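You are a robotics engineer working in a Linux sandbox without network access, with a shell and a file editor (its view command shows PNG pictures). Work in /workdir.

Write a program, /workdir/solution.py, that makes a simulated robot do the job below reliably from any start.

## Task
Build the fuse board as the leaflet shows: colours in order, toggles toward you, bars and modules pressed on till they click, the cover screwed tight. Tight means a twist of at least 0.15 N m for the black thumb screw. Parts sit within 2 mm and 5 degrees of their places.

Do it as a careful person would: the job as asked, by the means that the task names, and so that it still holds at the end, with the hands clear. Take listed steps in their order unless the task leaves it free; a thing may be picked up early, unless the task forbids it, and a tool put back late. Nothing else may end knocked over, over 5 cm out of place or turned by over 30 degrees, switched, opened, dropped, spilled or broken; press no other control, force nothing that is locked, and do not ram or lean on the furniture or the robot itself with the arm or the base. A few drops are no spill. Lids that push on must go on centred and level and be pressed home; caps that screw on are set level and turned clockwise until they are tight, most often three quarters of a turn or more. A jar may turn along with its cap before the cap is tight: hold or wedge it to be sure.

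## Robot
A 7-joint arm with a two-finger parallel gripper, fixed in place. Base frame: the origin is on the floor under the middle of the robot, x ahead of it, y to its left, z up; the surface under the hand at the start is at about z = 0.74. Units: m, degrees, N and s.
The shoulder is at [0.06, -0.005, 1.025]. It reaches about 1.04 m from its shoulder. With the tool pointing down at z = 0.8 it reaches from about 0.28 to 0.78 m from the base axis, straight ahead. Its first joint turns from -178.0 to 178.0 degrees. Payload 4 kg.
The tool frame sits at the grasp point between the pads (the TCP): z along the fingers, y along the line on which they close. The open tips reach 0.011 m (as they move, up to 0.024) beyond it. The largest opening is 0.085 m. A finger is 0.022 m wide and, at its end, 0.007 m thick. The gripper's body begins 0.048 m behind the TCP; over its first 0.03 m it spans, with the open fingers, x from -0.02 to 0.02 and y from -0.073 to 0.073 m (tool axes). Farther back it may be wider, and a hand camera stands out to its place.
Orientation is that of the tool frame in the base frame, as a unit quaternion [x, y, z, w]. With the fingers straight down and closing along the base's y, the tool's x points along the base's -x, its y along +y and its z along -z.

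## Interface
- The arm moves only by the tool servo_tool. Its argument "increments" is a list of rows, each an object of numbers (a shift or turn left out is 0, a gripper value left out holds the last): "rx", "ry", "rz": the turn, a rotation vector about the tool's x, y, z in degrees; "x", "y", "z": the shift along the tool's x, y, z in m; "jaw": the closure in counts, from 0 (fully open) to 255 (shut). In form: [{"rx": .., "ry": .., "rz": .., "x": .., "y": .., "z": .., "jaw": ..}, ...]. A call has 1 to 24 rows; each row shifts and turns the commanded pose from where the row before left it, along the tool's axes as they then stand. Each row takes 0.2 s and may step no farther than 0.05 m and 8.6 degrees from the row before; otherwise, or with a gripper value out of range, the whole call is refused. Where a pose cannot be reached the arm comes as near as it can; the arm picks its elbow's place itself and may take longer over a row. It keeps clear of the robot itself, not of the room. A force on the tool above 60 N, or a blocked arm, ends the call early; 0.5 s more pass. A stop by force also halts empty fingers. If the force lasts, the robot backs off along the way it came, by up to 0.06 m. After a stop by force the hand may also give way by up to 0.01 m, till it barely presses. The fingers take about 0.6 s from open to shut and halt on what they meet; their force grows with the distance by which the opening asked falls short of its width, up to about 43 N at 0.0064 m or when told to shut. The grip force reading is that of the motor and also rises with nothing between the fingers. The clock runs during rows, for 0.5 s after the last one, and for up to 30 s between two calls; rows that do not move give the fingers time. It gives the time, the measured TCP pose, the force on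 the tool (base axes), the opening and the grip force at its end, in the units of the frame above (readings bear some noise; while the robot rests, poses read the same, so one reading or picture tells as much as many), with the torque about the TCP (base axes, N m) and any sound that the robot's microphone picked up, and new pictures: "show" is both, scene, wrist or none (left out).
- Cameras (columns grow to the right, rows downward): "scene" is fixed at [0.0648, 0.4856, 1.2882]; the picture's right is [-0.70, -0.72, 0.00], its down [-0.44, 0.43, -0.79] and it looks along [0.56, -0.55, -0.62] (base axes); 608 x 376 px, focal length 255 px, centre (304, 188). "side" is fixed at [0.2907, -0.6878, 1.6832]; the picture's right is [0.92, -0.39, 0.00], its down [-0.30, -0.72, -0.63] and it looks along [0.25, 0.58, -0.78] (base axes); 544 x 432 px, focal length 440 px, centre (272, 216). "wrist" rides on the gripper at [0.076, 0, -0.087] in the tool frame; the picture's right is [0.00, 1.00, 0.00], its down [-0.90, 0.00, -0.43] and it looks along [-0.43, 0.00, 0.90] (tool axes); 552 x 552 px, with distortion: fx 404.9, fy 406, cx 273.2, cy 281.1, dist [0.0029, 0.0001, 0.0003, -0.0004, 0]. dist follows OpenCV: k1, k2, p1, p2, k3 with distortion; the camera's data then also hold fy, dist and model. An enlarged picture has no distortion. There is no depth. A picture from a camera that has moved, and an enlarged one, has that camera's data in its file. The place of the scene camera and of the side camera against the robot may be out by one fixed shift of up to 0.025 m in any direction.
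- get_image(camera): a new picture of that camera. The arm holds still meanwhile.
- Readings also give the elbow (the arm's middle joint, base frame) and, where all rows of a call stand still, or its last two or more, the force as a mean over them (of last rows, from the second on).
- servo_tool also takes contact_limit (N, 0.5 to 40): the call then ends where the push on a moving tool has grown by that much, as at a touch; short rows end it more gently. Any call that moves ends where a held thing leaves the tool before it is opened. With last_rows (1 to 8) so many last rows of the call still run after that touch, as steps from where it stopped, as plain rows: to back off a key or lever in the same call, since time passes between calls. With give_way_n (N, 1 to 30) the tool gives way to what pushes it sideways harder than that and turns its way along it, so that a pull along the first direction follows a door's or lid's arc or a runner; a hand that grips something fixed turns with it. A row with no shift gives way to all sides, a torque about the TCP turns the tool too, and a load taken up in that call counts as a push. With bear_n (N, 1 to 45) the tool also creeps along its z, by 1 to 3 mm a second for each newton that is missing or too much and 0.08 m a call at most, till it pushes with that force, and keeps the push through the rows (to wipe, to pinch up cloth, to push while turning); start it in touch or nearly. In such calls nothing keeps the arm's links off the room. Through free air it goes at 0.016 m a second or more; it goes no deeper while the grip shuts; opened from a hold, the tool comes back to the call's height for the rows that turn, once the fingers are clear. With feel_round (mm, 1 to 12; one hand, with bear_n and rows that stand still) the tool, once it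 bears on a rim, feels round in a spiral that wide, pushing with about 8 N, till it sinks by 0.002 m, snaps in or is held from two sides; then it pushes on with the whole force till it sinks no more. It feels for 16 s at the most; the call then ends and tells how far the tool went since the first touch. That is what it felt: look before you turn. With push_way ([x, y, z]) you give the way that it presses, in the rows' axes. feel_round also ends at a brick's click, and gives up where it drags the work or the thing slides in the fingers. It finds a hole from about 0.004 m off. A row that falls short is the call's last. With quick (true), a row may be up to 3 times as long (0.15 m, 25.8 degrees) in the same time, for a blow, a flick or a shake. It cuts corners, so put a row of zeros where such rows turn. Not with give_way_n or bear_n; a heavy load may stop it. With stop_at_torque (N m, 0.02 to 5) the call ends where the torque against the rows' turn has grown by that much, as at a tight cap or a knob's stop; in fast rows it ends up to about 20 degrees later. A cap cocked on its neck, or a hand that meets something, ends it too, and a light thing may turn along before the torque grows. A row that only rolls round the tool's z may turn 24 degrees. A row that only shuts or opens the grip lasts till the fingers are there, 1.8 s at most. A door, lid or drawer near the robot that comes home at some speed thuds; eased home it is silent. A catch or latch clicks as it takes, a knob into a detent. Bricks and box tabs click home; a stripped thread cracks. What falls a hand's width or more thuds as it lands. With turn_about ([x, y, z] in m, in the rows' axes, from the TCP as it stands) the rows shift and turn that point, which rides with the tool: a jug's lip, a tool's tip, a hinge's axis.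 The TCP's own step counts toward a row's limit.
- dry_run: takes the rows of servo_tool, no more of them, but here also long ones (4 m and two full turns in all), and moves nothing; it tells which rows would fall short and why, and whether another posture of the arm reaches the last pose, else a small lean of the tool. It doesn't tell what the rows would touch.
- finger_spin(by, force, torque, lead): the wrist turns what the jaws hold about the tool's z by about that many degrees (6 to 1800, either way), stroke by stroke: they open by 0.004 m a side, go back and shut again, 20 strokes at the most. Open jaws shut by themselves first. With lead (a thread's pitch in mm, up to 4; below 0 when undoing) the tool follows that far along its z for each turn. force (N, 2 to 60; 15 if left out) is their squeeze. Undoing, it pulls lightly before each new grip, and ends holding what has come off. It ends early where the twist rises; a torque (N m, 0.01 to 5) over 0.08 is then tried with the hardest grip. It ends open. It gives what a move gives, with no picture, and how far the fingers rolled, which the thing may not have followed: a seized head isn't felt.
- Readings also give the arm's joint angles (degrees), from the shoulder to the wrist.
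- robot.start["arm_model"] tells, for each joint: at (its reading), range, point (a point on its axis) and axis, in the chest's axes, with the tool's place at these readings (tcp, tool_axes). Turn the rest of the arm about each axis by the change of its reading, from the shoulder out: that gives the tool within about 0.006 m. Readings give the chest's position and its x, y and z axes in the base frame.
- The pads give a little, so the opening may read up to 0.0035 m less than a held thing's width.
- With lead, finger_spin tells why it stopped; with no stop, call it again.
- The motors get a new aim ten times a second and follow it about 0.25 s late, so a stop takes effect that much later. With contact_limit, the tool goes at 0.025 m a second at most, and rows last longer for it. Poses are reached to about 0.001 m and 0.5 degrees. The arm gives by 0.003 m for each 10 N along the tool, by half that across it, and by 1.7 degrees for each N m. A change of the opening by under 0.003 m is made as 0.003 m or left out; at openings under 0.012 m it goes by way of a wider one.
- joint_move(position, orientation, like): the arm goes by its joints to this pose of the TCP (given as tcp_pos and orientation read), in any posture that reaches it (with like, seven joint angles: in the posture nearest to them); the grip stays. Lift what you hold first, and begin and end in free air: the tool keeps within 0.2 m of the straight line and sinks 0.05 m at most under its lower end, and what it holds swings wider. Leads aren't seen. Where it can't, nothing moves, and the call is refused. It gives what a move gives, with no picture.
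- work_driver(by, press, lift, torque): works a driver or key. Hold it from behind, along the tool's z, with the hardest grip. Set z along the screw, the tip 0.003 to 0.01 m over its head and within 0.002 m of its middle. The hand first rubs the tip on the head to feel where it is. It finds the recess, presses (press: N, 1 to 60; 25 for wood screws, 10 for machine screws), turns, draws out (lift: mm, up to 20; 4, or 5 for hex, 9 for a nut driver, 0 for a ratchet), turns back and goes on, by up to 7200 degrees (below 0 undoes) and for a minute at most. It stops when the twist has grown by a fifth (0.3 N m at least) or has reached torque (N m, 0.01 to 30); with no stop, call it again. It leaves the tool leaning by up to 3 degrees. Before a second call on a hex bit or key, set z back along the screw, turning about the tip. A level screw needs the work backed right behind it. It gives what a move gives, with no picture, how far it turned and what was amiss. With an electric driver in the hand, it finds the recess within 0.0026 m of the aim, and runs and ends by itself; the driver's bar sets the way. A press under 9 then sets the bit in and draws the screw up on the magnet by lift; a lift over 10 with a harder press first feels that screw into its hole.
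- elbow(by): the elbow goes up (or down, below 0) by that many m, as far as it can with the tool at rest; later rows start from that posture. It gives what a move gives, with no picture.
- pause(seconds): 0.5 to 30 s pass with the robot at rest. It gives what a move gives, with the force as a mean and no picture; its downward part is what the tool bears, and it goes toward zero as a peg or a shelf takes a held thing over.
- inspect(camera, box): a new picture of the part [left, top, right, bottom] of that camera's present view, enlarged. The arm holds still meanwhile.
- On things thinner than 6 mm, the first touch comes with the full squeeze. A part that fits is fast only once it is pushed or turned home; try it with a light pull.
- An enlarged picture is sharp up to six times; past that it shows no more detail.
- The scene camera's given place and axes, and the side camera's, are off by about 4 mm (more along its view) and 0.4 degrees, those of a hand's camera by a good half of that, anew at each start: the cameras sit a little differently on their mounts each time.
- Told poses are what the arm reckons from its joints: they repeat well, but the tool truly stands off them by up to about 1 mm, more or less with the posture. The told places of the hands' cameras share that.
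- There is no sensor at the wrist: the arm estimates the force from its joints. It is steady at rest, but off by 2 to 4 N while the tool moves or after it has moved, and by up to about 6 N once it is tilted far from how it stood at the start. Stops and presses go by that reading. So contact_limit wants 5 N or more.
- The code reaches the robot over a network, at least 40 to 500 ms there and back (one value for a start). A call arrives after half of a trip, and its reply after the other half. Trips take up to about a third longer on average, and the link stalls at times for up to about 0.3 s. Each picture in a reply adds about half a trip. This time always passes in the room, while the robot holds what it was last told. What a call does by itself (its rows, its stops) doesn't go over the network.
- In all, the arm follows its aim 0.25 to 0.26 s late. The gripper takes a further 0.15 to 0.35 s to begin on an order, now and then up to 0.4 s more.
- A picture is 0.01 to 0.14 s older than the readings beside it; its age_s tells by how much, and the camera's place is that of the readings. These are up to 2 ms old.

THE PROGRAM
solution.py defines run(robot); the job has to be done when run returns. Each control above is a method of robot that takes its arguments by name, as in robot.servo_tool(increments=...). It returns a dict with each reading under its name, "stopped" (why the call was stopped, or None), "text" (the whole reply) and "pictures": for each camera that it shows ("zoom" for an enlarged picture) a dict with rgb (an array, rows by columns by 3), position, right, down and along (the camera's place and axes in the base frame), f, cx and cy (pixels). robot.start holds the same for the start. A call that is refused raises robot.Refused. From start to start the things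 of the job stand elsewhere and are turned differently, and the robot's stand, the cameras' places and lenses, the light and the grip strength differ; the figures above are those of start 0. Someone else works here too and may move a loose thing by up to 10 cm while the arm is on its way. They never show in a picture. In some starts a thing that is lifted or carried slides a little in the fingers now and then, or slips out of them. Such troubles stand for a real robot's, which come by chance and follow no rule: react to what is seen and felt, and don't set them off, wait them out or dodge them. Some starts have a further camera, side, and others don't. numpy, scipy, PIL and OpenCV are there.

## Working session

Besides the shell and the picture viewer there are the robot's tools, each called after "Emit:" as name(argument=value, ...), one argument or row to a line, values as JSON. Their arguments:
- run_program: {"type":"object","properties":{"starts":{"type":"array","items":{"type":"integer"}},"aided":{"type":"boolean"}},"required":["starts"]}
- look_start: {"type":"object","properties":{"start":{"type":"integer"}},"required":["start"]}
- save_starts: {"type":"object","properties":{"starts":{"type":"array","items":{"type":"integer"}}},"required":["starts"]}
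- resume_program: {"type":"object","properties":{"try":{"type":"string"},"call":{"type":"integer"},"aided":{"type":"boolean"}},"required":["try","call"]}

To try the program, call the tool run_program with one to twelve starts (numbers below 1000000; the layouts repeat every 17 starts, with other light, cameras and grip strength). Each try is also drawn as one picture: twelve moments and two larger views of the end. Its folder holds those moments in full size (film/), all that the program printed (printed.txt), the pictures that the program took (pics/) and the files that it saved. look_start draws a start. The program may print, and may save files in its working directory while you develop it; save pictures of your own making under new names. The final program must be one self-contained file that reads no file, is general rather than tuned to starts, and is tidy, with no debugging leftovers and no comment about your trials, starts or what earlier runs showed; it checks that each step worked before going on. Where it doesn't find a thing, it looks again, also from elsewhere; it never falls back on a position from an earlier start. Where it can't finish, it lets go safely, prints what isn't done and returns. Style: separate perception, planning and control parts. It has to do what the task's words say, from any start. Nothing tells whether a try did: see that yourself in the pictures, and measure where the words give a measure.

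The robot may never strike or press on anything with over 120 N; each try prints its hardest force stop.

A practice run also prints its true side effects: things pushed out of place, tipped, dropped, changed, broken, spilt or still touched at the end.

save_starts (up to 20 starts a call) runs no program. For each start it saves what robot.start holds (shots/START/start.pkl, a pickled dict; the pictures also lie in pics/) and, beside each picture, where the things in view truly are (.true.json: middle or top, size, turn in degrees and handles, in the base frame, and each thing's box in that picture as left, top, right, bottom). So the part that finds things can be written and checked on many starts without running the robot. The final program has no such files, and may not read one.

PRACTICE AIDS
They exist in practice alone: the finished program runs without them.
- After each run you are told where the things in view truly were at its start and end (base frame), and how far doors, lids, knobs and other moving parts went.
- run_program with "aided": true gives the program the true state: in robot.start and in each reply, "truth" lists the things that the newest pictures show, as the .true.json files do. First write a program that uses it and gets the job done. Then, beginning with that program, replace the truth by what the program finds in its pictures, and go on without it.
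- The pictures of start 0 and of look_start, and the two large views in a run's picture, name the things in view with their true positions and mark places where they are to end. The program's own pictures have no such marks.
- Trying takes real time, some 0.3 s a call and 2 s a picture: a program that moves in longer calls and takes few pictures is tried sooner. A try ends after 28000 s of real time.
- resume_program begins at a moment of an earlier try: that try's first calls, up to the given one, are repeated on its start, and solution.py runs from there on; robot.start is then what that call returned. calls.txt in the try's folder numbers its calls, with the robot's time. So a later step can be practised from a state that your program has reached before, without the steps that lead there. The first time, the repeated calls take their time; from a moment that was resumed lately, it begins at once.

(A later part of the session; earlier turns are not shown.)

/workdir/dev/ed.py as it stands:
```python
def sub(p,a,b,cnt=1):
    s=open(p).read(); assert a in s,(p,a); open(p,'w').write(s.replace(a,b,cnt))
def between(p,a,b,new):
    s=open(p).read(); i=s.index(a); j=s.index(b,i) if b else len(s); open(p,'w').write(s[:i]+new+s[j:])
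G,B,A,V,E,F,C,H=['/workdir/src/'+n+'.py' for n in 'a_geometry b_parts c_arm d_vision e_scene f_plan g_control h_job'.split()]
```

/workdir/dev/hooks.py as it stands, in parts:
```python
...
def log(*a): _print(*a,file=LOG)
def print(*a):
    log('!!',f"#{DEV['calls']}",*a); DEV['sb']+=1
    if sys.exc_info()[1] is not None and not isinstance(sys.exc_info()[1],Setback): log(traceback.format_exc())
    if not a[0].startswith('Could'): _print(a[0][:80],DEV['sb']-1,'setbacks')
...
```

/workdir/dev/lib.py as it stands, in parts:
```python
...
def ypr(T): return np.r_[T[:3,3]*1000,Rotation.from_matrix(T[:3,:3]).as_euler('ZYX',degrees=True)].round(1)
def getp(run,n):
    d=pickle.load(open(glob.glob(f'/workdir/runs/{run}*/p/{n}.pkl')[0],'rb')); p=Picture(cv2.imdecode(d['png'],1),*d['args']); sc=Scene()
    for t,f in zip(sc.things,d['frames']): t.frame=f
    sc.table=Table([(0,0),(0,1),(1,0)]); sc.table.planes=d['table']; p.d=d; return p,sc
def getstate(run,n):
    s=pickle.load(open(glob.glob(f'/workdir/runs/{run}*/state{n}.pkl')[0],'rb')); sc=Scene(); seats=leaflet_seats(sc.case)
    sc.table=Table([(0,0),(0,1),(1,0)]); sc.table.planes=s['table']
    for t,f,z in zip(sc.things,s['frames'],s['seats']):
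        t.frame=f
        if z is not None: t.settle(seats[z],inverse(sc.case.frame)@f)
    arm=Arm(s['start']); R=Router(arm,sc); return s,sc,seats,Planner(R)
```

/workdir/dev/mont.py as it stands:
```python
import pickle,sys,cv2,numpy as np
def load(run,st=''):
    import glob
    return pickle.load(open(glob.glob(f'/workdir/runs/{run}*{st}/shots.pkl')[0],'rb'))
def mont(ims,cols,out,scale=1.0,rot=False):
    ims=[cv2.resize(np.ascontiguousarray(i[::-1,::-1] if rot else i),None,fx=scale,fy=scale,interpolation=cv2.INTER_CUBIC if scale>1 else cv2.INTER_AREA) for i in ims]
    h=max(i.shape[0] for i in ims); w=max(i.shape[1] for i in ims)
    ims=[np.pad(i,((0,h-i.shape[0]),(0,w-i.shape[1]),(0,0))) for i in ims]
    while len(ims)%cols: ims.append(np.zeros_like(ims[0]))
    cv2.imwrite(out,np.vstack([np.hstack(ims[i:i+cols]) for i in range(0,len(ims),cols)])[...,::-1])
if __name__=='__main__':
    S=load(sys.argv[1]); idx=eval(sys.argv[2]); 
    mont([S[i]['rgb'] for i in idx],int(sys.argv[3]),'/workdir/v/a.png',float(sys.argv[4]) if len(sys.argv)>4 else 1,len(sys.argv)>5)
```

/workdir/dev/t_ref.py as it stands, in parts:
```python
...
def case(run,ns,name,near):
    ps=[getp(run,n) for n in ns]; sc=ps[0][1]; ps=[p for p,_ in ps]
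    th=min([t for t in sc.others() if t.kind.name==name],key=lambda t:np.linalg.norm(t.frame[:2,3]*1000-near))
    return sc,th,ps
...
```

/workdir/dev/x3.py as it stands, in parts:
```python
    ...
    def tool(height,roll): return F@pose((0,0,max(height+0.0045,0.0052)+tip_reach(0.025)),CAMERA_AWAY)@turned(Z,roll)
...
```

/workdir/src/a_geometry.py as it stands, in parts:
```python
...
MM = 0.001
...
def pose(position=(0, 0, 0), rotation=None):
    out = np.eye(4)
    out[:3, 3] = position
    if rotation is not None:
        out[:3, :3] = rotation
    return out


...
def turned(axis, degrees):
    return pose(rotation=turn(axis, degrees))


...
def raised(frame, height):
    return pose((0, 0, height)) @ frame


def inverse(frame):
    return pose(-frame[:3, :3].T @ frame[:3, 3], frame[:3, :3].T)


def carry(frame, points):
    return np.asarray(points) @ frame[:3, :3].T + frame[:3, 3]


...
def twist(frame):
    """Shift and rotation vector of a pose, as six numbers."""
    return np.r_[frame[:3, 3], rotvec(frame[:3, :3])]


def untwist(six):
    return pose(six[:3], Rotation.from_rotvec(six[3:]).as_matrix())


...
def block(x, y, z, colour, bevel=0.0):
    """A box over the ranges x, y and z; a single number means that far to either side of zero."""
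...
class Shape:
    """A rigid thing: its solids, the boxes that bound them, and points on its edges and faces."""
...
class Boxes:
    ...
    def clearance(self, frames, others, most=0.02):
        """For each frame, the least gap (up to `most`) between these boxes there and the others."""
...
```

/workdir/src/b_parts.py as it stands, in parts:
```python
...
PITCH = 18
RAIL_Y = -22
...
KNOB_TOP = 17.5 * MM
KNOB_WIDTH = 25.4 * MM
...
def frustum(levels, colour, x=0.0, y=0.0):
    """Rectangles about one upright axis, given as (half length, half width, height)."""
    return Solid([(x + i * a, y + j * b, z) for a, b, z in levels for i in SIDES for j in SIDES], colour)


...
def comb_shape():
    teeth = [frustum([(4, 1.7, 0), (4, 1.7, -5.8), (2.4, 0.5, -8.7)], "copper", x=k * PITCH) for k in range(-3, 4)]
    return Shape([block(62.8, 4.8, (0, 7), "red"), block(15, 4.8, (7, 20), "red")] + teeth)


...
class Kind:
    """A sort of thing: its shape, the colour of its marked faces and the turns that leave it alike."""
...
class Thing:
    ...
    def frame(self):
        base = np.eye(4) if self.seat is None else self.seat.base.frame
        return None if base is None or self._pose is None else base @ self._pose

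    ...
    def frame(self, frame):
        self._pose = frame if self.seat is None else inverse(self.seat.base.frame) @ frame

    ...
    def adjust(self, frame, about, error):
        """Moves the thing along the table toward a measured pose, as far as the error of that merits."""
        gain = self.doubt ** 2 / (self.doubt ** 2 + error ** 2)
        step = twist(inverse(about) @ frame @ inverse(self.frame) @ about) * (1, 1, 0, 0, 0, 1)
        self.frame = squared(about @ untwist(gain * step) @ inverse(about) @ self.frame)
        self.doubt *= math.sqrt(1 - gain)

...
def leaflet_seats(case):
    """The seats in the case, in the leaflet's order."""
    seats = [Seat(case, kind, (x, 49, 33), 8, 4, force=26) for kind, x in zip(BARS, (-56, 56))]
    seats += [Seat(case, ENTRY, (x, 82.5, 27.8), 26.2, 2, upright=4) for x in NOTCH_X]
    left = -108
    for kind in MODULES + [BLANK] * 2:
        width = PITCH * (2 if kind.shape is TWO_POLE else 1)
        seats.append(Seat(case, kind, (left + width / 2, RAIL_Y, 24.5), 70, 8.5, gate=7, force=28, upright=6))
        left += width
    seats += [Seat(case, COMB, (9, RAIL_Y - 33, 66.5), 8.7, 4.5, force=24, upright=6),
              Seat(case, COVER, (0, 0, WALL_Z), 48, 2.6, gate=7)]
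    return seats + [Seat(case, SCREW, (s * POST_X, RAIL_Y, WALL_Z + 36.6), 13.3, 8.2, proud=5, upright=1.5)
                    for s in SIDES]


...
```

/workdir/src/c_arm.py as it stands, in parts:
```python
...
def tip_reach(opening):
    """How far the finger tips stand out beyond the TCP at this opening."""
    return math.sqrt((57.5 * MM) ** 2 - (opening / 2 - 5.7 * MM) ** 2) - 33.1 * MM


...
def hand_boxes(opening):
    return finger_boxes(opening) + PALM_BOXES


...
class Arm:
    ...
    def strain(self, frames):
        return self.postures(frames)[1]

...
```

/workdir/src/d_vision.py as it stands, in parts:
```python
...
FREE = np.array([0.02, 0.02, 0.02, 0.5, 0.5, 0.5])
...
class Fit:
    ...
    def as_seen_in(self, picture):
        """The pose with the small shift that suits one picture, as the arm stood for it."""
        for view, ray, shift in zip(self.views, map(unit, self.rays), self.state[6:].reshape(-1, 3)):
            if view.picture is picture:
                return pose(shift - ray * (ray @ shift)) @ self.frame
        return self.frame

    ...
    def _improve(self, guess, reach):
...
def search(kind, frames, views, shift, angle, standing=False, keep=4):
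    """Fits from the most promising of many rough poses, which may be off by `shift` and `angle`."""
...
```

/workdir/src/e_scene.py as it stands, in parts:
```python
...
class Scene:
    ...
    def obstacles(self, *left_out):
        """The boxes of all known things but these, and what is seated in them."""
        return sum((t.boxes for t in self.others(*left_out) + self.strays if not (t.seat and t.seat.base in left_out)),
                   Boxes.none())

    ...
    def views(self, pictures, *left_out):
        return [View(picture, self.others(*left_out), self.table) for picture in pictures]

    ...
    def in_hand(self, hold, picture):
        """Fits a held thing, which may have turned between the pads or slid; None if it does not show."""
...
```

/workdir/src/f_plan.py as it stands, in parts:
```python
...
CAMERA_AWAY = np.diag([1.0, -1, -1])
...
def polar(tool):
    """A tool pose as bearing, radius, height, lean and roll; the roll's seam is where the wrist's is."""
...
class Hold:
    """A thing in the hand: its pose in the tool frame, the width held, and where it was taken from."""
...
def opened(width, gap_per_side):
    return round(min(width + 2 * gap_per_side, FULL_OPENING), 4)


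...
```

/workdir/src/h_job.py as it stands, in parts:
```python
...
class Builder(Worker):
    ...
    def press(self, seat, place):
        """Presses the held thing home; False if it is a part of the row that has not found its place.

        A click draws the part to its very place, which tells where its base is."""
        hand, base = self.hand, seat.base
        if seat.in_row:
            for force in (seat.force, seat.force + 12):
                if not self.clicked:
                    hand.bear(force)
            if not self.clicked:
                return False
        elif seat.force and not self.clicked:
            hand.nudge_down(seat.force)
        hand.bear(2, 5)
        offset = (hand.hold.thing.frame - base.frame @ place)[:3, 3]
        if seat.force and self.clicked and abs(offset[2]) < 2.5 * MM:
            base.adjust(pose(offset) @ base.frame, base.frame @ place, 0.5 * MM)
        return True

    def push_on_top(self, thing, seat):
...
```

View /workdir/v/a.png

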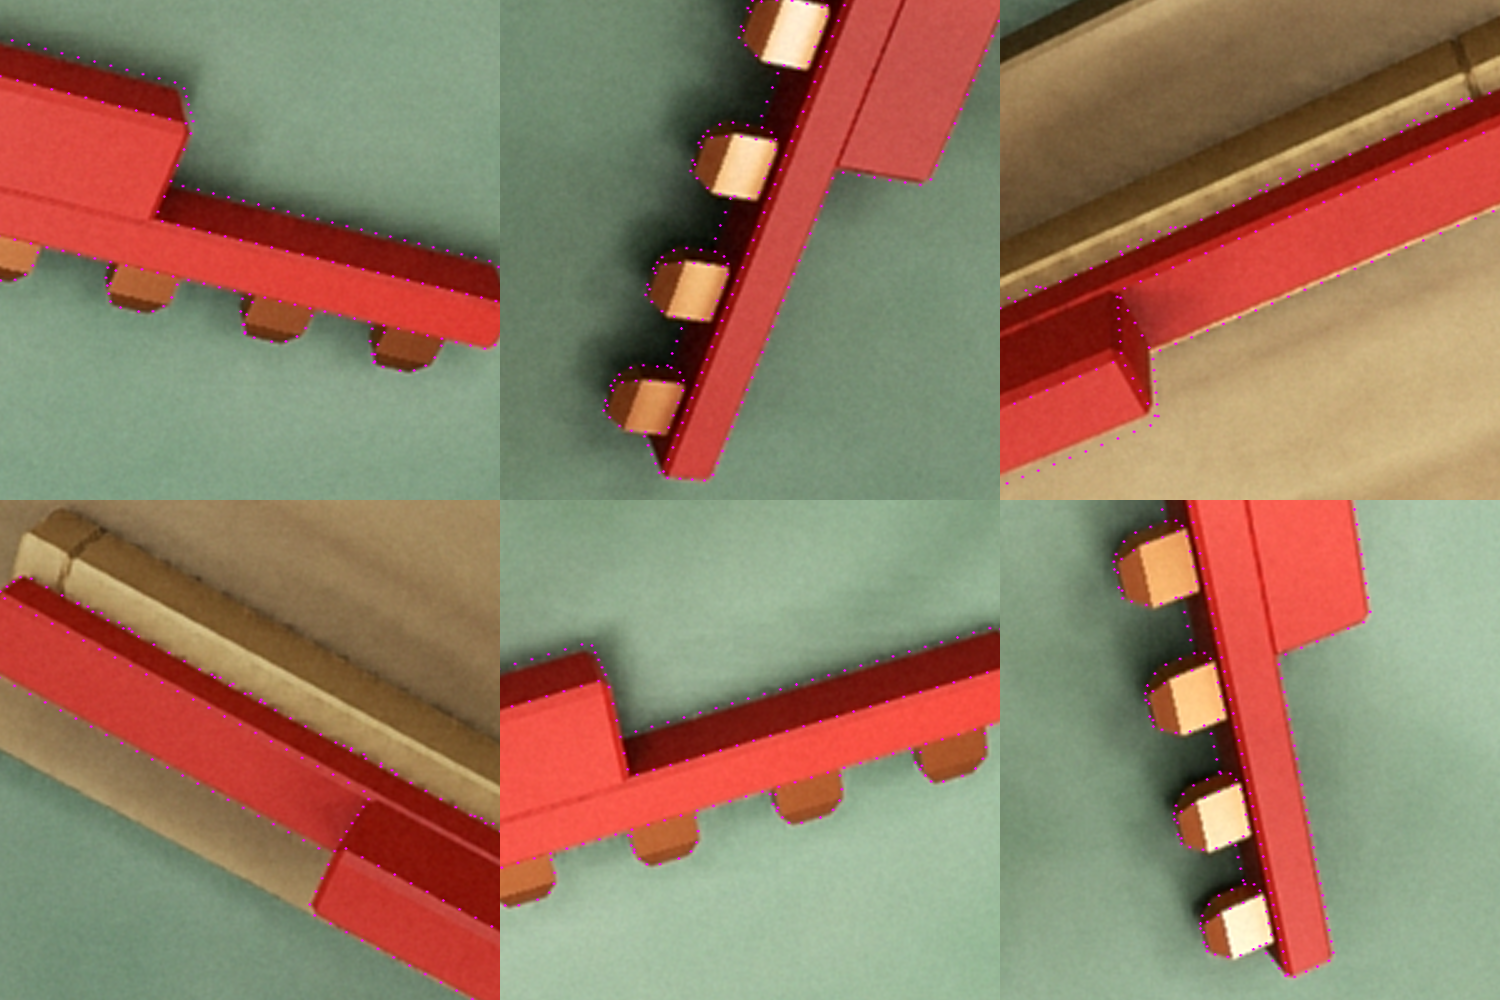

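```bash
cd /workdir; cat > dev/t_comb3.py <<'E'
exec(open('/workdir/dev/lib.py').read())
S=pickle.load(open('/tmp/combsets.pkl','rb'))
data=[]
for r,ns,v in S:
    flat=abs(abs(v[5])-92)<3 and abs(v[4])<1; slot=abs(v[5])<4 and v[2]<765
    if not(flat or (slot and abs(v[5])<0.5)): continue
    T=pose(v[:3]/1000,Rotation.from_euler('ZYX',v[3:],degrees=True).as_matrix())
    ps=[getp(r,n)[0] for n in ns[:2]]; sc=getp(r,ns[0])[1]
    data.append([sc.views(ps,sc.comb),T,flat])
print(len(data))
def shape(q):
    teeth = [frustum([(q['tx'], q['ty'], 0), (q['tx'], q['ty'], -q['d1']), (q['ux'], q['uy'], -q['d2'])], "copper", x=k * PITCH) for k in range(-3, 4)]
    return Shape([block(q['L'], q['W'], (0, q['H']), "red",q['b']), block(q['hl'], q['hw'], (q['H'], q['top']), "red",q['b'])] + teeth)
class F2(Fit):
    def __init__(s,kind,guess,views):
        s.kind,s.frame,middle=kind,guess,carry(guess,kind.shape.middle); s.axes=pose(middle,guess[:3,:3]); s.views=views
        s.rays=[middle-v.picture.eye for v in views]
        sp=[np.eye(3)*(0.3*MM)**2+np.outer(r,r)*(0.3*MM/kind.shape.radius)**2 for r in s.rays]
        s.stiffness=linalg.block_diag(np.diag(FREE**-2.),*map(np.linalg.inv,sp)); s.state=np.zeros(len(s.stiffness))
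        for r in (1.5,0.8,0.5,0.5): s._improve(guess,r*MM)
def ev(q,verbose=False):
    k=Kind('c',shape(q),symmetry=2); fs=[F2(k,T,v) for v,T,_ in data]
    if verbose:
        print('roll',np.round([abs(ypr(f.frame)[5]) for f in fs],1)); print('z',np.mean([f.frame[2,3] for f,d in zip(fs,data) if d[2]])*1000)
        for f,d in zip(fs,data): d[1]=f.frame
    return np.mean([f.support for f in fs])
q=dict(L=62.8,W=4.8,H=7,b=0,hl=15,hw=4.8,top=20,tx=4,ty=1.7,d1=5.8,d2=8.7,ux=2.4,uy=.5)
print('old',ev(q,1))
q.update(L=63,W=5,hw=5,H=7,b=0.7,d1=6,d2=9,top=20)
best=ev(q,1); print(best)
for st in (0.4,0.2,0.2,0.1):
    for k in q:
        for sg in (1,-1):
            imp=False
            while True:
                n=dict(q); n[k]=round(q[k]+sg*st,2)
                if n[k]<=0.05: break
                e=ev(n)
                if e>best: q,best,imp=n,e,True
                else: break
            if imp: break
    best=ev(q,1); print(st,q,round(best,3),flush=True)
E
timeout 570 python dev/t_comb3.py
```

```text
28
roll [91.6 91.7 93.6 92.  91.8 93.  92.1 91.7 92.  92.8 91.6 91.7 93.4 91.6 91.8 91.8  0.7  0.4  2.6 91.4 93.1  0.9 92.2 92.9 93.3 93.1 91.7 92. ]
z 744.4038959015072
old 0.6319987654049444
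roll [89.6 89.6 89.8 89.7 89.4 90.4 90.5 90.5 89.6 90.6 89.7 89.5 90.9 89.7 90.2 89.9  0.4  1.   1.3 90.2 90.8  0.7 91.2 88.9 90.2 89.9 90.1 90.2]
z 744.6432588646269
0.6708142241323456
roll [90.4 90.5 90.6 90.7 90.7 90.5 90.5 90.9 90.  90.7 90.4 90.4 90.7 90.6 90.8 90.7  0.3  0.   0.2 90.  90.4  0.1 91.2 90.5 90.6 90.4 90.2 90.3]
z 744.7408215553342
0.4 {'L': 63, 'W': 5, 'H': 7, 'b': 0.7, 'hl': 15, 'hw': 4.6, 'top': 20, 'tx': 4, 'ty': 1.7, 'd1': 5.6, 'd2': 8.6, 'ux': 2.4, 'uy': 0.1} 0.717
roll [90.2 90.3 90.3 90.5 90.2 90.3 90.4 90.6 90.1 90.6 90.4 90.1 90.4 90.3 90.5 90.5  0.3  0.   0.2 90.2 90.4  0.3 90.9 90.  90.4 90.3 90.2 90.2]
z 744.7132859551313
0.2 {'L': 63, 'W': 5, 'H': 7, 'b': 0.7, 'hl': 15, 'hw': 4.6, 'top': 20, 'tx': 4.2, 'ty': 1.7, 'd1': 5.6, 'd2': 8.6, 'ux': 2.4, 'uy': 0.3} 0.721
roll [90.2 90.3 90.3 90.5 90.2 90.3 90.4 90.6 90.1 90.6 90.4 90.1 90.4 90.3 90.5 90.5  0.3  0.   0.2 90.2 90.4  0.3 90.9 90.  90.4 90.3 90.2 90.2]
z 744.7132963336346
0.2 {'L': 63, 'W': 5, 'H': 7, 'b': 0.7, 'hl': 15, 'hw': 4.6, 'top': 20, 'tx': 4.2, 'ty': 1.7, 'd1': 5.6, 'd2': 8.6, 'ux': 2.4, 'uy': 0.3} 0.721
roll [90.2 90.3 90.3 90.4 90.2 90.3 90.4 90.5 90.3 90.4 90.2 90.1 90.2 90.1 90.5 90.5  0.3  0.1  0.  90.3 90.2  0.1 91.  90.1 90.3 90.4 90.2 90.3]
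z 744.7385128094104
0.1 {'L': 63, 'W': 5, 'H': 7, 'b': 0.8, 'hl': 15, 'hw': 4.7, 'top': 20, 'tx': 4.1, 'ty': 1.7, 'd1': 5.8, 'd2': 8.5, 'ux': 2.5, 'uy': 0.3} 0.739
```

```bash
cd /workdir; cp -r src /tmp/src_024c; python - <<'E'
exec(open('/workdir/dev/ed.py').read())
between(B,'def comb_shape','def screw_shape','''def comb_shape():
    teeth = [frustum([(4.1, 1.7, 0), (4.1, 1.7, -5.8), (2.5, 0.3, -8.5)], "copper", x=k * PITCH) for k in range(-3, 4)]
    return Shape([block(63, 5, (0, 7), "red", bevel=0.8), block(15, 4.7, (7, 20), "red", bevel=0.8)] + teeth)


''')
E
cat > dev/t_comb4.py <<'E'
exec(open('/workdir/dev/lib.py').read())
import re
def six(T): t=twist(T); return np.r_[t[:3]*1000,np.degrees(t[3:])].round(1)
for d in sorted(glob.glob('/workdir/runs/02[34]*')):
    L=open(d+'/log.txt').read().split('fit the comb',1)[1].split('fit the cover')[0]
    seg=L.split(' pick comb')[-1]; ns=re.findall(r'\n hold (\d+)',seg); h=None; out=[]
    for n in ns:
        p,sc=getp(d.split('/')[-1],n); i,fr,w=p.d['hold']; t=sc.things[i]
        if h is None: h=Hold(t,fr,w); h0=fr
        t.frame=p.tool@h.frame; f=sc.in_hand(h,p); h.frame=inverse(p.tool)@f.as_seen_in(p)
        tip=(0,0,-0.006); dd=(carry(h.frame,tip)-carry(h0,tip))*1000; do=(carry(fr,tip)-carry(h0,tip))*1000
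        out.append(f"tip{dd.round(1)} r{six(inverse(h0)@h.frame)[3:]} s{f.support:.2f} old{do[[0,2]].round(1)}")
    print(d[-2:],' | '.join(out))
E
python dev/t_comb4.py | tr -s ' '
```

```text
68 tip[ 0.5 0.1 -1.2] r[ 2. -0.2 -0. ] s0.66 old[0. 0.] | tip[ 0.5 0.1 -1.3] r[ 2.2 -0.2 0. ] s0.69 old[ 0.3 -0.6]
70 tip[ 0.4 -0.1 -0.2] r[ 1.2 0.1 -0.4] s0.65 old[0. 0.] | tip[ 0.3 -0.1 -0.2] r[ 1.1 0.1 -0.4] s0.72 old[0.1 0.5] | tip[-0.2 -0. -0.2] r[-0.2 0.1 -0.4] s0.73 old[-0.7 0.4]
71 tip[1.3 0.3 0.3] r[ 0.6 -0.1 0.2] s0.71 old[0. 0.] | tip[0.9 0.3 0.4] r[ 1.8 -0.1 0.1] s0.68 old[1. 0.2]
72 tip[0.6 0. 0.8] r[-1.5 0.1 0. ] s0.62 old[0. 0.] | tip[0.7 0.1 0.7] r[-1.4 0.1 0. ] s0.63 old[0.4 1.4]
73 tip[ 0.5 0. -1.2] r[-1. 0. 0.2] s0.65 old[0. 0.] | tip[ 0.6 0.1 -1.3] r[-1.2 0.1 0.2] s0.63 old[ 0.1 -0.5]
77 tip[0.1 0.4 0. ] r[-0.7 0.3 0.3] s0.73 old[0. 0.] | tip[0. 0.5 0.2] r[-0.8 0.5 0.4] s0.77 old[-0.3 0.9]
81 tip[-0.8 -0.1 0.7] r[ 3.2 -0. 0.3] s0.73 old[0. 0.] | tip[-0.7 -0.1 0.4] r[ 3.4 -0. 0.3] s0.70 old[-2.6 1.8]
82 tip[ 0.6 0.4 -1.1] r[-0.9 0.3 0.4] s0.66 old[0. 0.] | tip[ 0.8 0.4 -1.4] r[-1. 0.4 0.5] s0.69 old[ 0.2 -0.3] | tip[ 0.8 0.4 -1.6] r[-0.6 0.4 0.5] s0.70 old[-1.4 -0.2]
83 tip[ 0.7 -0. -0.9] r[ 1.8 -0. -0.1] s0.69 old[0. 0.] | tip[ 0.8 -0.1 -1.1] r[ 1.6 -0. -0.1] s0.73 old[ 0.4 -0.2] | tip[ 0.8 -0. -1.3] r[ 1.2 -0.1 -0.1] s0.64 old[-1.4 0.2]
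84 tip[-0.5 -0.1 -0.6] r[-1. -0. -0.] s0.69 old[0. 0.] | tip[-0.4 -0.1 -0.6] r[-0.8 -0. 0. ] s0.70 old[-1. 0.4]
86 tip[ 0.5 0.2 -0.2] r[-1.5 0.2 0. ] s0.69 old[0. 0.] | tip[ 0.5 0.3 -0.4] r[-1.2 0.2 -0. ] s0.73 old[0.2 0.5] | tip[ 0.6 0.2 -0.4] r[-1.3 -0. 0.1] s0.69 old[-0.5 0.1]
90 tip[ 0.3 0.2 -0.5] r[-1.6 0.2 -0.1] s0.70 old[0. 0.] | tip[ 0.2 0.2 -0.5] r[-1.4 0.2 -0.1] s0.71 old[0.2 0.1]
91 tip[ 0.9 0.2 -1.2] r[ 2.1 -0. -0.1] s0.71 old[0. 0.] | tip[ 1.1 0.2 -1.4] r[ 2.6 -0. -0.1] s0.68 old[ 0.7 -0.5]
92 tip[-0.1 -0. -1.3] r[ 0.7 -0. 0.1] s0.67 old[0. 0.] | tip[ 0.2 -0. -1.7] r[0.6 0. 0.1] s0.66 old[-0.7 -0.4] | tip[ 0.2 -0.4 -2.5] r[ 1.1 -0.6 0.7] s0.63 old[-0.7 -0.7]
93 tip[ 0. 0.2 -1. ] r[0.1 0.1 0.3] s0.71 old[0. 0.] | tip[ 0.1 0.2 -1.2] r[0.2 0.2 0.4] s0.68 old[-2.6 3.3]
94 tip[ 0.2 0.2 -1.3] r[ 0.7 0.3 -0. ] s0.67 old[0. 0.] | tip[ 0.4 0.2 -1.7] r[0.9 0.3 0. ] s0.71 old[-0.3 -0.4]
95 tip[ 0.3 0. -1.3] r[-0.3 0.3 -0.5] s0.69 old[0. 0.] | tip[ 0.3 -0. -1.5] r[ 0.1 0.4 -0.5] s0.74 old[-0.2 -0.4] | tip[ 0.3 -0.1 -1.6] r[ 0.2 0.4 -0.5] s0.74 old[-0.8 -0.7]
96 tip[ 0.1 -0.1 -0.3] r[-0.3 -0.1 -0.1] s0.63 old[0. 0.] | tip[ 0.1 -0.1 -0.3] r[-0.3 -0.3 -0.1] s0.65 old[0. 0.3]
97 tip[-0.3 -0.1 -0.5] r[ 0.4 -0.2 -0.1] s0.77 old[0. 0.] | tip[-0.6 -0.1 -0.6] r[ 1.4 -0.2 -0.1] s0.68 old[-0.6 -0.5]
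98 tip[-0.8 0.2 -0.5] r[3.3 0.3 0.1] s0.72 old[0. 0.] | tip[-0.6 0.1 -0.8] r[3.8 0.3 0.2] s0.75 old[-2.2 1.5] | tip[-0.6 0.1 -1. ] r[3.9 0.3 0.2] s0.76 old[-2.5 2.1]
```

```bash
cd /workdir; cat > dev/t_comb5.py <<'E'
exec(open('/workdir/dev/lib.py').read())
import re
rows=[]
for d in sorted(glob.glob('/workdir/runs/02[34]*')):
    L=open(d+'/log.txt').read().split('fit the comb',1)[1].split('fit the cover')[0]
    seg=L.split(' pick comb')[-1]; ns=re.findall(r'\n hold (\d+)',seg); h=None
    m=re.findall(r'se5 bear=2 .*?rel\[(.*?)\]',seg)
    if 'snap' not in seg or not m: continue
    rel=np.array(m[-1].split(),float)
    for n in ns:
        p,sc=getp(d.split('/')[-1],n); i,fr,w=p.d['hold']; t=sc.things[i]
        if h is None: h=Hold(t,fr,w); h0=fr
        t.frame=p.tool@h.frame; f=sc.in_hand(h,p); h.frame=inverse(p.tool)@f.as_seen_in(p)
    a=np.array(re.findall(r'\n hold \d+ \[(.*?)\]',seg)[-1].split(),float); old=untwist(np.r_[a[:3]/1000,np.radians(a[3:])])@fr
    tip=(0,0,-0.003); R=sc.case.frame[:3,:3].T@p.tool[:3,:3]
    e=lambda H: rel+R@(carry(H,tip)-carry(old,tip))*1000
    rows.append(np.r_[e(old),e(h.frame),e(h0)]); print(d[-2:],rows[-1].round(1))
rows=np.array(rows); print(rows.mean(0).round(2)); print(rows.std(0).round(2))
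E
python dev/t_comb5.py
```

```text
68 [ 0.3  0.2  0.2  0.3  0.2  0.6  0.2 -0.2 -0.7]
70 [-0.6  0.2 -0.3 -0.5  1.1  0.2 -0.5  1.2 -0. ]
71 [ 0.   1.7 -0.2 -0.1  1.3 -0.2  0.2  2.1  0.4]
72 [-0.3  0.5  0.4 -0.2  0.4  0.8 -0.3 -0.2  1.5]
73 [-0.3 -0.1 -0.6 -0.2  0.1  0.  -0.3 -0.4 -1.3]
77 [ 0.7  0.6 -1.   0.6  1.6 -0.2  0.2  1.6 -0. ]
81 [ 0.6  0.  -1.1  0.6  0.5 -0.8  0.8  0.9 -0.3]
82 [ 0.4  0.4  0.3  0.1  1.4  1.4 -0.2  0.8 -0.3]
83 [ 0.3  0.5  0.9  0.2  1.1  1.2  0.3  0.6 -0.1]
84 [ 1.1 -0.1 -0.6  0.9  0.4  0.5  1.   0.8 -0.1]
86 [ 0.1  0.1 -0.1  0.2  0.1  0.4  0.1 -0.4 -0.1]
90 [0.8 0.8 0.2 0.8 0.7 0.6 0.6 0.5 0.2]
91 [-0.3 -0.1  0.9 -0.1  0.8  1.4 -0.3 -0.2  0.1]
92 [ 0.2 -1.6 -1.   0.1 -0.7  1.   0.5 -0.8 -1.5]
94 [ 0.2 -0.5  0.5  0.2  0.3  1.2  0.  -0.  -0.5]
95 [ 0.2 -0.2 -0.4  0.   0.7  0.2  0.1  0.4 -1.4]
96 [ 0.1  0.1 -0.7  0.2  0.2 -0.2  0.2  0.1 -0.5]
97 [ 0.4  1.5  0.8  0.4  2.   0.4  0.3  1.9 -0.4]
98 [-1.1 -2.3 -3.  -0.1 -0.5  0.6 -0.2 -0.  -0.4]
[ 0.15  0.09 -0.25  0.19  0.61  0.48  0.13  0.46 -0.29]
[0.5  0.89 0.9  0.36 0.67 0.6  0.38 0.8  0.66]
```

```bash
cd /workdir; python - <<'E'
import glob,re
for d in sorted(glob.glob('runs/02[034]*')):
    name='';seq=[];on=False;out=[]
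    for l in open(d+'/log.txt'):
        if l.startswith('=='): name=l.split()[4:6]; name=name[0][0]+name[1][0] if 'bar' in l else 'comb' if 'comb' in l else ''
        if not name: continue
        m=re.search(r'se1  \[.*rel\[(.*?)\] F \[(.*?)\]',l)
        if 'TOUCH' in l and 'rel' in l: on=True; seq=[re.search(r'rel\[(.*?)\]',l)[1].split()[2]]; continue
        if on and m: seq.append((m[1].split()[2],m[2].split()[2],'snap' in l))
        elif on:
            on=False
            if len(seq)>1: out.append(f"{name} {seq[0]}>{seq[-1][0]} F{max(float(s[1]) for s in seq[1:]):.0f}{'*' if any(s[2] for s in seq[1:]) else ' NO'}")
    print(d[-2:],' | '.join(out))
E
```

```text
53 gb -28.5>-28.5 F0 NO | gb -33.3>-33.3 F0 NO | gb -30.3>-30.3 F0 NO | gb -32.2>-32.2 F-0 NO | gb -31.5>-31.5 F-0 NO
58 
61 
62 
64 
66 
68 bb 1.8>-0.5 F22* | gb 1.6>0.2 F23* | comb 1.7>0.1 F25*
70 bb 0.9>-0.1 F25* | gb 1.9>-0. F22 NO | comb 1.5>-0.3 F22*
71 bb 1.5>0.9 F22* | gb 2.8>0.9 F18* | comb 2.>-0.4 F20*
72 bb 1.6>0.4 F22* | gb 2.>0.5 F25* | comb 1.6>0.4 F17*
73 bb 1.5>0.3 F21* | gb 2.2>-2. F22 NO | comb 1.>-0.6 F22*
77 bb 2.3>-0. F20 NO | gb 2.2>0.5 F18* | comb 0.9>-1. F20*
81 bb 1.4>0.2 F20* | gb 2.1>-0.9 F23 NO | comb -0.>-1.2 F23*
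82 bb 2.8>0.7 F18* | gb 2.9>-0.2 F21* | comb 1.6>0.2 F22*
83 bb 2.8>1. F24* | gb 3.>-0.6 F23* | comb 2.4>0.9 F22*
84 bb 1.9>0.3 F26* | gb 2.6>-0.3 F24* | comb 1.>-0.6 F23*
86 bb 1.8>0.6 F27* | gb 2.2>0.2 F21* | comb 1.3>-0.2 F23*
90 bb 1.9>0.7 F27* | gb 2.5>0.3 F24* | comb 1.7>0.2 F25*
91 bb 2.9>1.5 F24* | gb 3.8>0.9 F23* | comb 2.2>0.9 F23*
92 bb 2.1>0.9 F27* | gb 1.6>-0. F22* | comb 0.1>-1. F24*
93 bb 1.9>0.4 F25* | gb 2.2>0.2 F23* | comb 4.3>3.8 F27 NO
94 bb 3.3>0.5 F21 NO | gb 1.4>-0.7 F23* | comb 2.>0.5 F17*
95 bb 1.6>0.1 F26* | gb 2.3>0.1 F23* | comb 1.>-0.4 F22*
96 bb 1.6>-0.5 F24* | gb 1.9>-0.1 F23* | comb 0.7>-0.7 F24*
97 bb 1.9>0.6 F29* | gb 2.4>-1.7 F22* | comb 2.6>0.2 F22 NO
98 bb 1.8>0.6 F23* | gb 2.1>0.2 F24* | comb -1.8>-3.1 F22*
```

```bash
cd /workdir; python - <<'E'
exec(open('/workdir/dev/ed.py').read())
sub(B,'(9, RAIL_Y - 33, 66.5), 8.7, 4.5','(9, RAIL_Y - 32.7, 66.5), 8.5, 4.5')
sub(H,'''        """Presses the held thing home; False if it is a part of the row that has not found its place.
''','''        """Presses the held thing home; False if it has not found its place, and must not be let go.
''')
sub(H,'''            base.adjust(pose(offset) @ base.frame, base.frame @ place, 0.5 * MM)
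        return True
''','''            base.adjust(pose(offset) @ base.frame, base.frame @ place, 0.5 * MM)
        return self.clicked or not seat.force or offset[2] < 3 * MM
''')
E
cat > dev/t_stroke.py <<'E'
exec(open('/workdir/dev/lib.py').read())
import re
for run in ('024_start86','024_start91','024_start98','024_start97'):
    n=re.findall(r'== \d+ tighten the thumb screw call (\d+)',open(f'/workdir/runs/{run}/log.txt').read())[0]
    s,sc,seats,pl=getstate(run,n); print(run,ypr(sc.case.frame)[[0,1,3]])
    for seat in seats[-2:]:
        screw=next(t for t in sc.parts if t.seat is seat); rolls=np.arange(-240,241,4); obs=pl.router.obstacles(screw)
        for depth,low,cl in ((10,0,.8),(6.5,0,.8),(10,2,1.5),(10,2,2.5),(8,3,2.)):
            o=[]
            for h in (5,3,1,0):
                tool=seat.frame@pose((0,0,KNOB_TOP+(h-depth)*MM+tip_reach(KNOB_WIDTH)),CAMERA_AWAY)
                tools=np.array([tool@turned(Z,r) for r in rolls]); wrist=np.degrees(polar(tool)[5])+rolls
                hb=hand_boxes(opened(KNOB_WIDTH,3.5*MM))
                free=(np.minimum(hb.clearance(tools,obs),hb.clearance(raised(tools,-low*MM),obs))>cl*MM)&(abs(wrist)<125)&np.isfinite(pl.arm.strain(tools))
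                runs=ndimage.label(free)[0]; o.append([(int(rolls[runs==k].min()),int(rolls[runs==k].max())) for k in range(1,runs.max()+1)])
            print('  ',int(seat.place[0,3]*1000),(depth,low,cl),o)
    if run=='024_start91': break
E
python dev/t_stroke.py; awk '/^== .*tighten/{p=1} p' runs/024_start86/log.txt | cut -c1-150 | sed -n 1,34p
```

```text
024_start86 [ 519.1 -119.7  -89.7]
   -123 (10, 0, 0.8) [[(-212, 32)], [(-196, -120), (-16, 32)], [(-196, -120), (-16, 32)], [(-196, -120), (-16, 32)]]
   -123 (6.5, 0, 0.8) [[(-212, 32)], [(-212, 32)], [(-196, -120), (-16, 32)], [(-196, -120), (-16, 32)]]
   -123 (10, 2, 1.5) [[(-192, -120), (-12, 32)], [(-192, -120), (-12, 32)], [(-192, -120), (-12, 32)], [(-192, -120), (-12, 32)]]
   -123 (10, 2, 2.5) [[(-188, -124), (-8, 32)], [(-188, -124), (-8, 32)], [(-188, -124), (-8, 32)], [(-184, -176), (-4, 4)]]
   -123 (8, 3, 2.0) [[(-192, -124), (-12, 32)], [(-192, -124), (-12, 32)], [(-192, -124), (-12, 32)], [(-192, -124), (-12, 32)]]
   123 (10, 0, 0.8) [[(-184, 64)], [(-184, 64)], [(-184, 64)], [(-184, 64)]]
   123 (6.5, 0, 0.8) [[(-184, 64)], [(-184, 64)], [(-184, 64)], [(-184, 64)]]
   123 (10, 2, 1.5) [[(-184, 64)], [(-184, 64)], [(-184, 64)], [(-184, 64)]]
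   123 (10, 2, 2.5) [[(-184, 64)], [(-184, 64)], [(-184, 64)], [(-184, -176), (-4, 4)]]
   123 (8, 3, 2.0) [[(-184, 64)], [(-184, 64)], [(-184, 64)], [(-184, 64)]]
024_start91 [499.1 -70.6 -89.9]
   -123 (10, 0, 0.8) [[(-220, 24)], [(-196, -120), (-16, 24)], [(-196, -120), (-16, 24)], [(-196, -120), (-16, 24)]]
   -123 (6.5, 0, 0.8) [[(-220, 24)], [(-220, 24)], [(-196, -120), (-16, 24)], [(-196, -120), (-16, 24)]]
   -123 (10, 2, 1.5) [[(-192, -120), (-12, 24)], [(-192, -120), (-12, 24)], [(-192, -120), (-12, 24)], [(-192, -120), (-12, 24)]]
   -123 (10, 2, 2.5) [[(-188, -124), (-8, 24)], [(-188, -124), (-8, 24)], [(-188, -124), (-8, 24)], [(-184, -176), (-4, 4)]]
   -123 (8, 3, 2.0) [[(-192, -124), (-12, 24)], [(-192, -124), (-12, 24)], [(-192, -124), (-12, 24)], [(-192, -124), (-12, 24)]]
   123 (10, 0, 0.8) [[(-188, 60)], [(-188, 60)], [(-188, 60)], [(-188, 60)]]
   123 (6.5, 0, 0.8) [[(-188, 60)], [(-188, 60)], [(-188, 60)], [(-188, 60)]]
   123 (10, 2, 1.5) [[(-188, 60)], [(-188, 60)], [(-188, 60)], [(-188, 60)]]
   123 (10, 2, 2.5) [[(-188, 60)], [(-188, 60)], [(-188, 60)], [(-184, -176), (-4, 4)]]
   123 (8, 3, 2.0) [[(-188, 60)], [(-188, 60)], [(-188, 60)], [(-188, 60)]]
== 23 tighten the thumb screw call 830 t 1748.3 cpu 110 pics 206
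   #831 1753s se12  [500.1  11.8 921.9] e1.7/0.5  F [ 0.4 -0.3  0.3] w85.0 q[  7  24  -6 104  22  52  99]  
   #833 1758s se20  [513.1 -30.8 913.8] e1.6/0.1  F [-0.2 -0.8  1.1] w85.0 q[ -7  42   7  74 -13  86  58]  
 refine thumb screw [832, 834] [496.4   3.7 835.4 -89.4   1.8  -0.8] -> [496.5   3.4 835.  -85.1  -0.1  -0.4] sight1.9 agr0.84 new0.51 sup0.63 mk1.00
   #835 1763s se18  [495.5   3.4 885.8] e1.1/0.1  F [ 1.5 -1.2  0.7] w32.8 q[ -7  28 -11 102   6  50 116]  
   #836 1765s se5  [495.    3.1 865.3] e1.8/0.3  F [-0.6  0.2  0.5] w32.8 q[ -7  30 -10 104   7  47 116]  
   #837 1767s se1  [496.5   4.3 867.2] e1.3/0.1  F [1.1 2.5 4.5] w25.0 q[ -7  30 -10 103   7  47 115]  
   #838 1772s se11 stop=0.4 [496.7   2.4 866.9] e1.0/0.4  F [3.8 0.9 4.2] w25.0   
   #839 1774s se1  [496.7   2.3 866.9] e1.1/0.4  F [0.4 0.5 1.3] w32.8 q[ 46  58  86 105 -60  79 -66]  
   #840 1778s se11  [498.1   0.5 868.5] e3.8/0.8  F [-1.2 -2.7  4.4] w33.5 q[-40  51 -71 102  54  67  74]  
   #841 1779s se1  [497.1   0.9 869. ] e2.4/0.5  F [-2.1 -3.7  0. ] w33.1 q[-40  51 -71 102  54  68  75]  
   #842 1780s se1  [496.5   2.5 870. ] e1.0/0.1  F [-0.3 -1.6  4.9] w21.8 q[-40  51 -71 102  53  68  75]  
   #843 1784s se11 stop=0.4 [496.2   3.8 868.5] e1.1/0.2  F [ 0.3 -0.6  1.1] w21.8   
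   #844 1786s se1  [495.8   3.4 868.2] e1.4/0.2  F [ 0.9 -0.4  1.2] w32.0 q[ 46  53  81 105 -55  74 -70]  
   #845 1790s se11  [494.6   1.8 868.8] e2.4/0.3  F [-1.6 -1.9  2.4] w32.4 q[-41  54 -75 102  56  70  72]  
   #846 1791s se1  [494.8   2.  868.7] e2.0/0.2  F [-1.5 -2.3  3.7] w32.4 q[-41  54 -75 102  56  70  72]  
   #847 1792s se1  [495.6   2.9 869.7] e1.3/0.1  F [-1.2 -1.7  5.8] w22.2 q[-41  54 -75 102  56  71  72]  
   #848 1797s se11 stop=0.4 [496.4   3.1 868.1] e0.7/0.2  F [ 0.2 -0.1  0.9] w22.2   
   #849 1799s se1  [495.1   3.  867.8] e1.7/0.2  F [ 0.7 -0.3  0.7] w32.4 q[ 45  52  79 105 -54  72 -71]  
   #850 1803s se11  [495.    1.4 868.6] e2.3/0.3  F [-0.5 -2.8  0.8] w32.8 q[-41  54 -75 102  56  70  72]  
   #851 1804s se1  [495.5   1.8 868.5] e1.8/0.3  F [-0.3 -2.9  2.7] w32.8 q[-41  54 -75 102  56  70  72]  
   #852 1805s se1  [495.3   2.8 869.4] e1.6/0.4  F [-1.4 -2.   5.6] w21.8 q[-41  54 -75 102  56  71  72]  
   #853 1811s se11 stop=0.4 [495.8   3.  866.9] e1.5/0.2  F [ 0.9 -0.1  2.4] w21.8   
   #854 1813s se1  [495.7   2.9 867. ] e1.6/0.1  F [ 0.6 -0.5  1.4] w32.0 q[ 45  52  79 106 -54  72 -71]  
   #855 1817s se11  [495.2   1.4 868.4] e2.2/0.1  F [-0.8 -2.5  2.1] w32.4 q[-41  54 -75 102  56  71  72]  
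   #856 1818s se1  [495.7   1.7 868.3] e1.7/0.3  F [ 0.4 -2.4  4.3] w32.8 q[-41  54 -75 102  56  71  72]  
   #857 1819s se1  [495.5   2.2 869.2] e2.0/0.3  F [-0.5 -2.4  7.3] w22.2 q[-41  54 -75 102  56  71  73]  
   #858 1823s se11 stop=0.4 [496.    3.1 866.8] e1.1/0.1  F [0.5 0.2 0.4] w22.6   
   #859 1825s se1  [495.8   2.8 866.7] e1.3/0.2  F [0.3 0.4 0.8] w32.8 q[ 45  52  79 105 -54  72 -71]  
   #860 1829s se11  [495.4   0.9 868.3] e2.6/0.4  F [-0.8 -2.7  3.3] w33.1 q[-41  54 -75 102  56  71  72]  
   #861 1830s se1  [495.6   1.  868.2] e2.6/0.3  F [-0.5 -2.6  3.4] w33.1 q[-41  54 -75 102  56  71  72]  
   #862 1831s se1  [495.8   2.2 868.9] e2.1/0.5  F [ 0.5 -1.7  6. ] w21.8 q[-41  54 -75 102  56  71  72]  
   #863 1836s se11 stop=0.4 [495.3   2.8 866.7] e1.3/0.5  F [2.2 0.9 3.2] w22.2   
   #864 1838s se1  [495.1   2.7 866.6] e1.6/0.2  F [-0.3 -0.4  1.8] w32.4 q[ 45  52  79 106 -54  71 -71]  
```

```bash
cd /workdir; python - <<'E'
import glob,re,numpy as np,collections
for d in sorted(glob.glob('runs/02[34]*')):
    T=open(d+'/log.txt').read().split('tighten the thumb screw call')[1:]
    out=[]
    for t in T:
        st=collections.defaultdict(list); w=[]; ds=[]; prev=None
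        L=t.split('\n')
        for a,b in zip(L,L[1:]):
            m=re.search(r' se(\d+) (stop=0.4)? \[(.*?)\] e([\d.]+)/.* w([\d.]+)',a); m2=re.search(r' se(\d+) (stop=0.4)? \[(.*?)\] e([\d.]+)/.* w([\d.]+)',b)
            if m and m2 and m2[2]: w.append(float(m[5])); ds.append(float(m[4]))
            if m and m2 and int(m2[1])>2 and not m2[2] and 30<float(m2[5])<34 and m[1]=='1': st[int(m2[1])>5].append(float(m2[4]))
        out.append(' '.join(f"{'L' if k else 'S'}{len(v)}:{np.mean(v):.1f}/{max(v):.1f}" for k,v in st.items())+(f' w{min(w):.1f}-{max(w):.1f} grip_e{max(ds):.1f}' if w else '')+f" !{t.count('!!')}")
    print(d[-2:],' | '.join(out))
E
awk '/^== 24 .*tighten/{p=1} p' runs/024_start98/log.txt | cut -c1-170 | tail -22
```

```text
68 L2:0.6/0.7 S16:0.8/1.5 w24.3-24.7 grip_e1.3 !1 | L7:1.6/2.0 S1:0.6/0.6 w24.3-24.7 grip_e1.3 !1
70 S16:0.7/1.0 L3:1.3/2.4 w24.4-24.8 grip_e2.8 !1 | L9:1.0/1.6 S2:0.8/0.8 w24.4-24.8 grip_e1.3 !2
71 L3:0.9/1.3 S16:1.3/1.9 w24.6-25.0 grip_e1.6 !1 | L7:0.8/1.1 S2:0.8/1.0 w24.6-25.0 grip_e1.3 !2
72 L2:1.4/1.7 S14:1.1/1.6 w24.4-24.8 grip_e1.4 !1 | L7:0.7/1.0 S2:0.3/0.5 w24.8-24.8 grip_e1.2 !2
73 L2:1.9/2.0 S16:1.4/2.3 w24.4-24.8 grip_e1.7 !1 | L9:0.5/0.8 S1:0.6/0.6 w24.4-24.8 grip_e0.9 !1
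77 L3:0.6/1.2 S17:0.7/1.4 w24.4-24.9 grip_e0.9 !1 | L7:1.2/1.6 S2:0.4/0.7 w24.4-24.9 grip_e1.7 !2
81 L2:0.9/1.2 S21:1.0/1.9 w24.4-24.8 grip_e1.9 !1 | L7:0.9/1.3 S2:0.7/0.9 w24.4-24.8 grip_e1.2 !2
82 L2:1.8/1.9 S18:1.5/2.5 w24.4-24.8 grip_e1.9 !1 | L7:0.7/1.3 S2:0.7/0.9 w24.8-24.8 grip_e1.0 !2
83 L2:1.8/1.9 S18:1.0/1.8 w24.3-24.9 grip_e1.5 !1 | L8:1.0/1.4 S2:0.7/1.0 w24.3-24.9 grip_e1.0 !2
84 L2:2.1/2.4 S23:1.3/2.5 w24.3-24.8 grip_e2.1 !1 | L7:1.1/1.6 S2:0.6/0.6 w24.3-24.8 grip_e1.9 !2
86 L7:3.3/7.7 S18:8.4/10.1 w21.5-25.0 grip_e6.3 !13
90 L8:1.8/2.2 S4:0.6/1.0 w24.5-24.8 grip_e1.1 !0 | L9:1.7/2.1 S1:0.4/0.4 w24.5-24.8 grip_e1.8 !1
91 L8:1.2/5.6 S13:4.9/12.2 w22.8-25.2 grip_e12.5 !8 | L12:0.9/1.2 S1:0.4/0.4 w24.8-24.8 grip_e1.3 !1
92 L8:0.9/1.2 S11:0.9/1.5 w24.4-24.8 grip_e0.9 !0 | L11:0.4/1.0 S1:0.5/0.5 w24.4-24.8 grip_e1.0 !1
93 
94 L8:1.5/1.9 S10:1.8/2.6 w24.4-24.8 grip_e4.7 !0 | L16:1.2/2.0 S1:0.7/0.7 w24.4-24.8 grip_e2.1 !1
95 L7:0.9/1.3 S11:1.0/2.3 w24.4-24.9 grip_e2.0 !0 | L9:1.1/1.5 S1:0.4/0.4 w24.4-24.9 grip_e1.3 !1
96 L7:0.9/1.1 S8:1.1/1.8 w24.5-24.8 grip_e2.0 !0 | L14:1.0/2.0 S1:0.3/0.3 w24.5-24.8 grip_e1.7 !1
97 L6:1.3/1.8 S12:0.9/1.4 w24.4-24.8 grip_e1.4 !0 | L9:0.8/1.0 S1:1.0/1.0 w24.4-24.8 grip_e1.0 !1
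98 L8:1.3/1.7 S5:1.1/1.6 w24.3-24.8 grip_e2.4 !0 | L10:1.3/2.0 S1:0.5/0.5 w24.3-24.8 grip_e2.1 !1
   #941 1803s se11 stop=0.4 [ 477.8 -153.4  863.5] e1.6/0.4  F [-4.6 -2.3  1.2] w24.3   
   #942 1806s se1  [ 477.8 -153.4  863.6] e1.7/0.7  F [-0.1 -0.5  1.8] w32.8 q[ 23  51  75 104 -53  70 -74]  
   #943 1810s se11  [ 478.5 -152.9  863.7] e1.3/0.2  F [-0.5  0.3  0.8] w32.8 q[-60  54 -73 101  56  70  73]  
   #944 1811s se1  [ 478.2 -153.1  863.4] e1.7/0.3  F [-0.4  0.2  0.3] w32.8 q[-60  54 -73 101  56  70  73]  
   #945 1812s se1  [ 477.7 -153.3  862.9] e1.6/0.3  F [-2.7 -0.6  0.5] w24.8 q[-60  54 -73 101  56  70  73]  
   #946 1816s se11 stop=0.4 [ 478.2 -153.3  862.8] e1.2/0.2  F [-3.9 -0.2 -0.3] w24.8   
   #947 1818s se1  [ 478.4 -153.4  863. ] e1.3/0.3  F [-0.1 -0.4  0.6] w32.8 q[ 22  50  73 104 -52  69 -75]  
   #948 1822s se11  [ 478.1 -153.5  863.6] e2.0/0.4  F [-0.3 -1.7 -0.4] w32.8 q[-60  53 -72 101  55  69  74]  
   #949 1823s se1  [ 478.5 -153.1  862.4] e1.1/0.2  F [ 0.  -1.6  0. ] w32.8 q[-60  53 -72 101  55  69  74]  
   #950 1824s se1  [ 477.4 -153.3  862.4] e1.8/0.2  F [-2.9 -1.4  1. ] w24.8 q[-60  53 -72 101  55  69  74]  
   #951 1829s se11 stop=0.4 [ 477.9 -153.3  863.3] e2.1/61.1  F [-0.5  0.3  0.5] w24.8  TORQUE 
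   #952 1830s se1  [ 478.  -154.4  863.1] e1.1/0.3  F [ 0.3 -0.6  0.4] w32.3 q[  7  35  41 103 -29  52 -34]  
   #953 1834s se8  [ 478.1 -154.7  863.3] e1.4/0.5  F [ 1.  -1.3 -0.6] w32.3 q[-60  52 -69 101  53  67  76]  
   #954 1834s se1  [ 479.5 -153.8  861.5] e1.0/0.2  F [ 0.  -1.2 -0.9] w32.3 q[-59  52 -69 101  53  67  76]  
   #955 1846s fi0 by=70.0 forc=20 torq=0.33 lead=0.8 [ 477.5 -154.   861.6] e1.7/1.6  F [ 0.1 -1.2  1.3] w37.1 q[-59  51 -68 101  52  66  75] STOP:the twist at the wrist 
   #956 1847s se1  [ 477.6 -154.   861.6] e0.1/0.0  F [ 0.  -1.3  1.1] w32.3 q[-59  51 -68 101  52  66  75]  
   #957 1848s se4  [ 477.  -154.1  896.6] e0.5/0.0  F [-1.7 -0.7 -0.3] w32.3 q[-60  48 -70  98  48  70  77]  
   #958 1850s se6  [ 491.4 -147.5  920.8] e0.4/0.1  F [-0.1 -1.1  0.4] w85.1 q[-45  45 -64  94  54  82  74]  
   #960 1855s se20  [ 478.5 -196.2  911.3] e0.9/0.2  F [-0.9  0.9  1.7] w85.1 q[-58  55 -53  70  20  89  33]  
 refine thumb screw [959, 961] [ 478.9 -153.   829.9  -90.2   -0.     0. ] -> [ 477.4 -153.9  830.8  -85.9    0.1   -0. ] sight1.9 agr0.85 new0.50 sup0.66 mk1.00
!! #961 The fuse board is built.
END calls 961 t 1855.2 cpu 111 pics 203 MB 295
```

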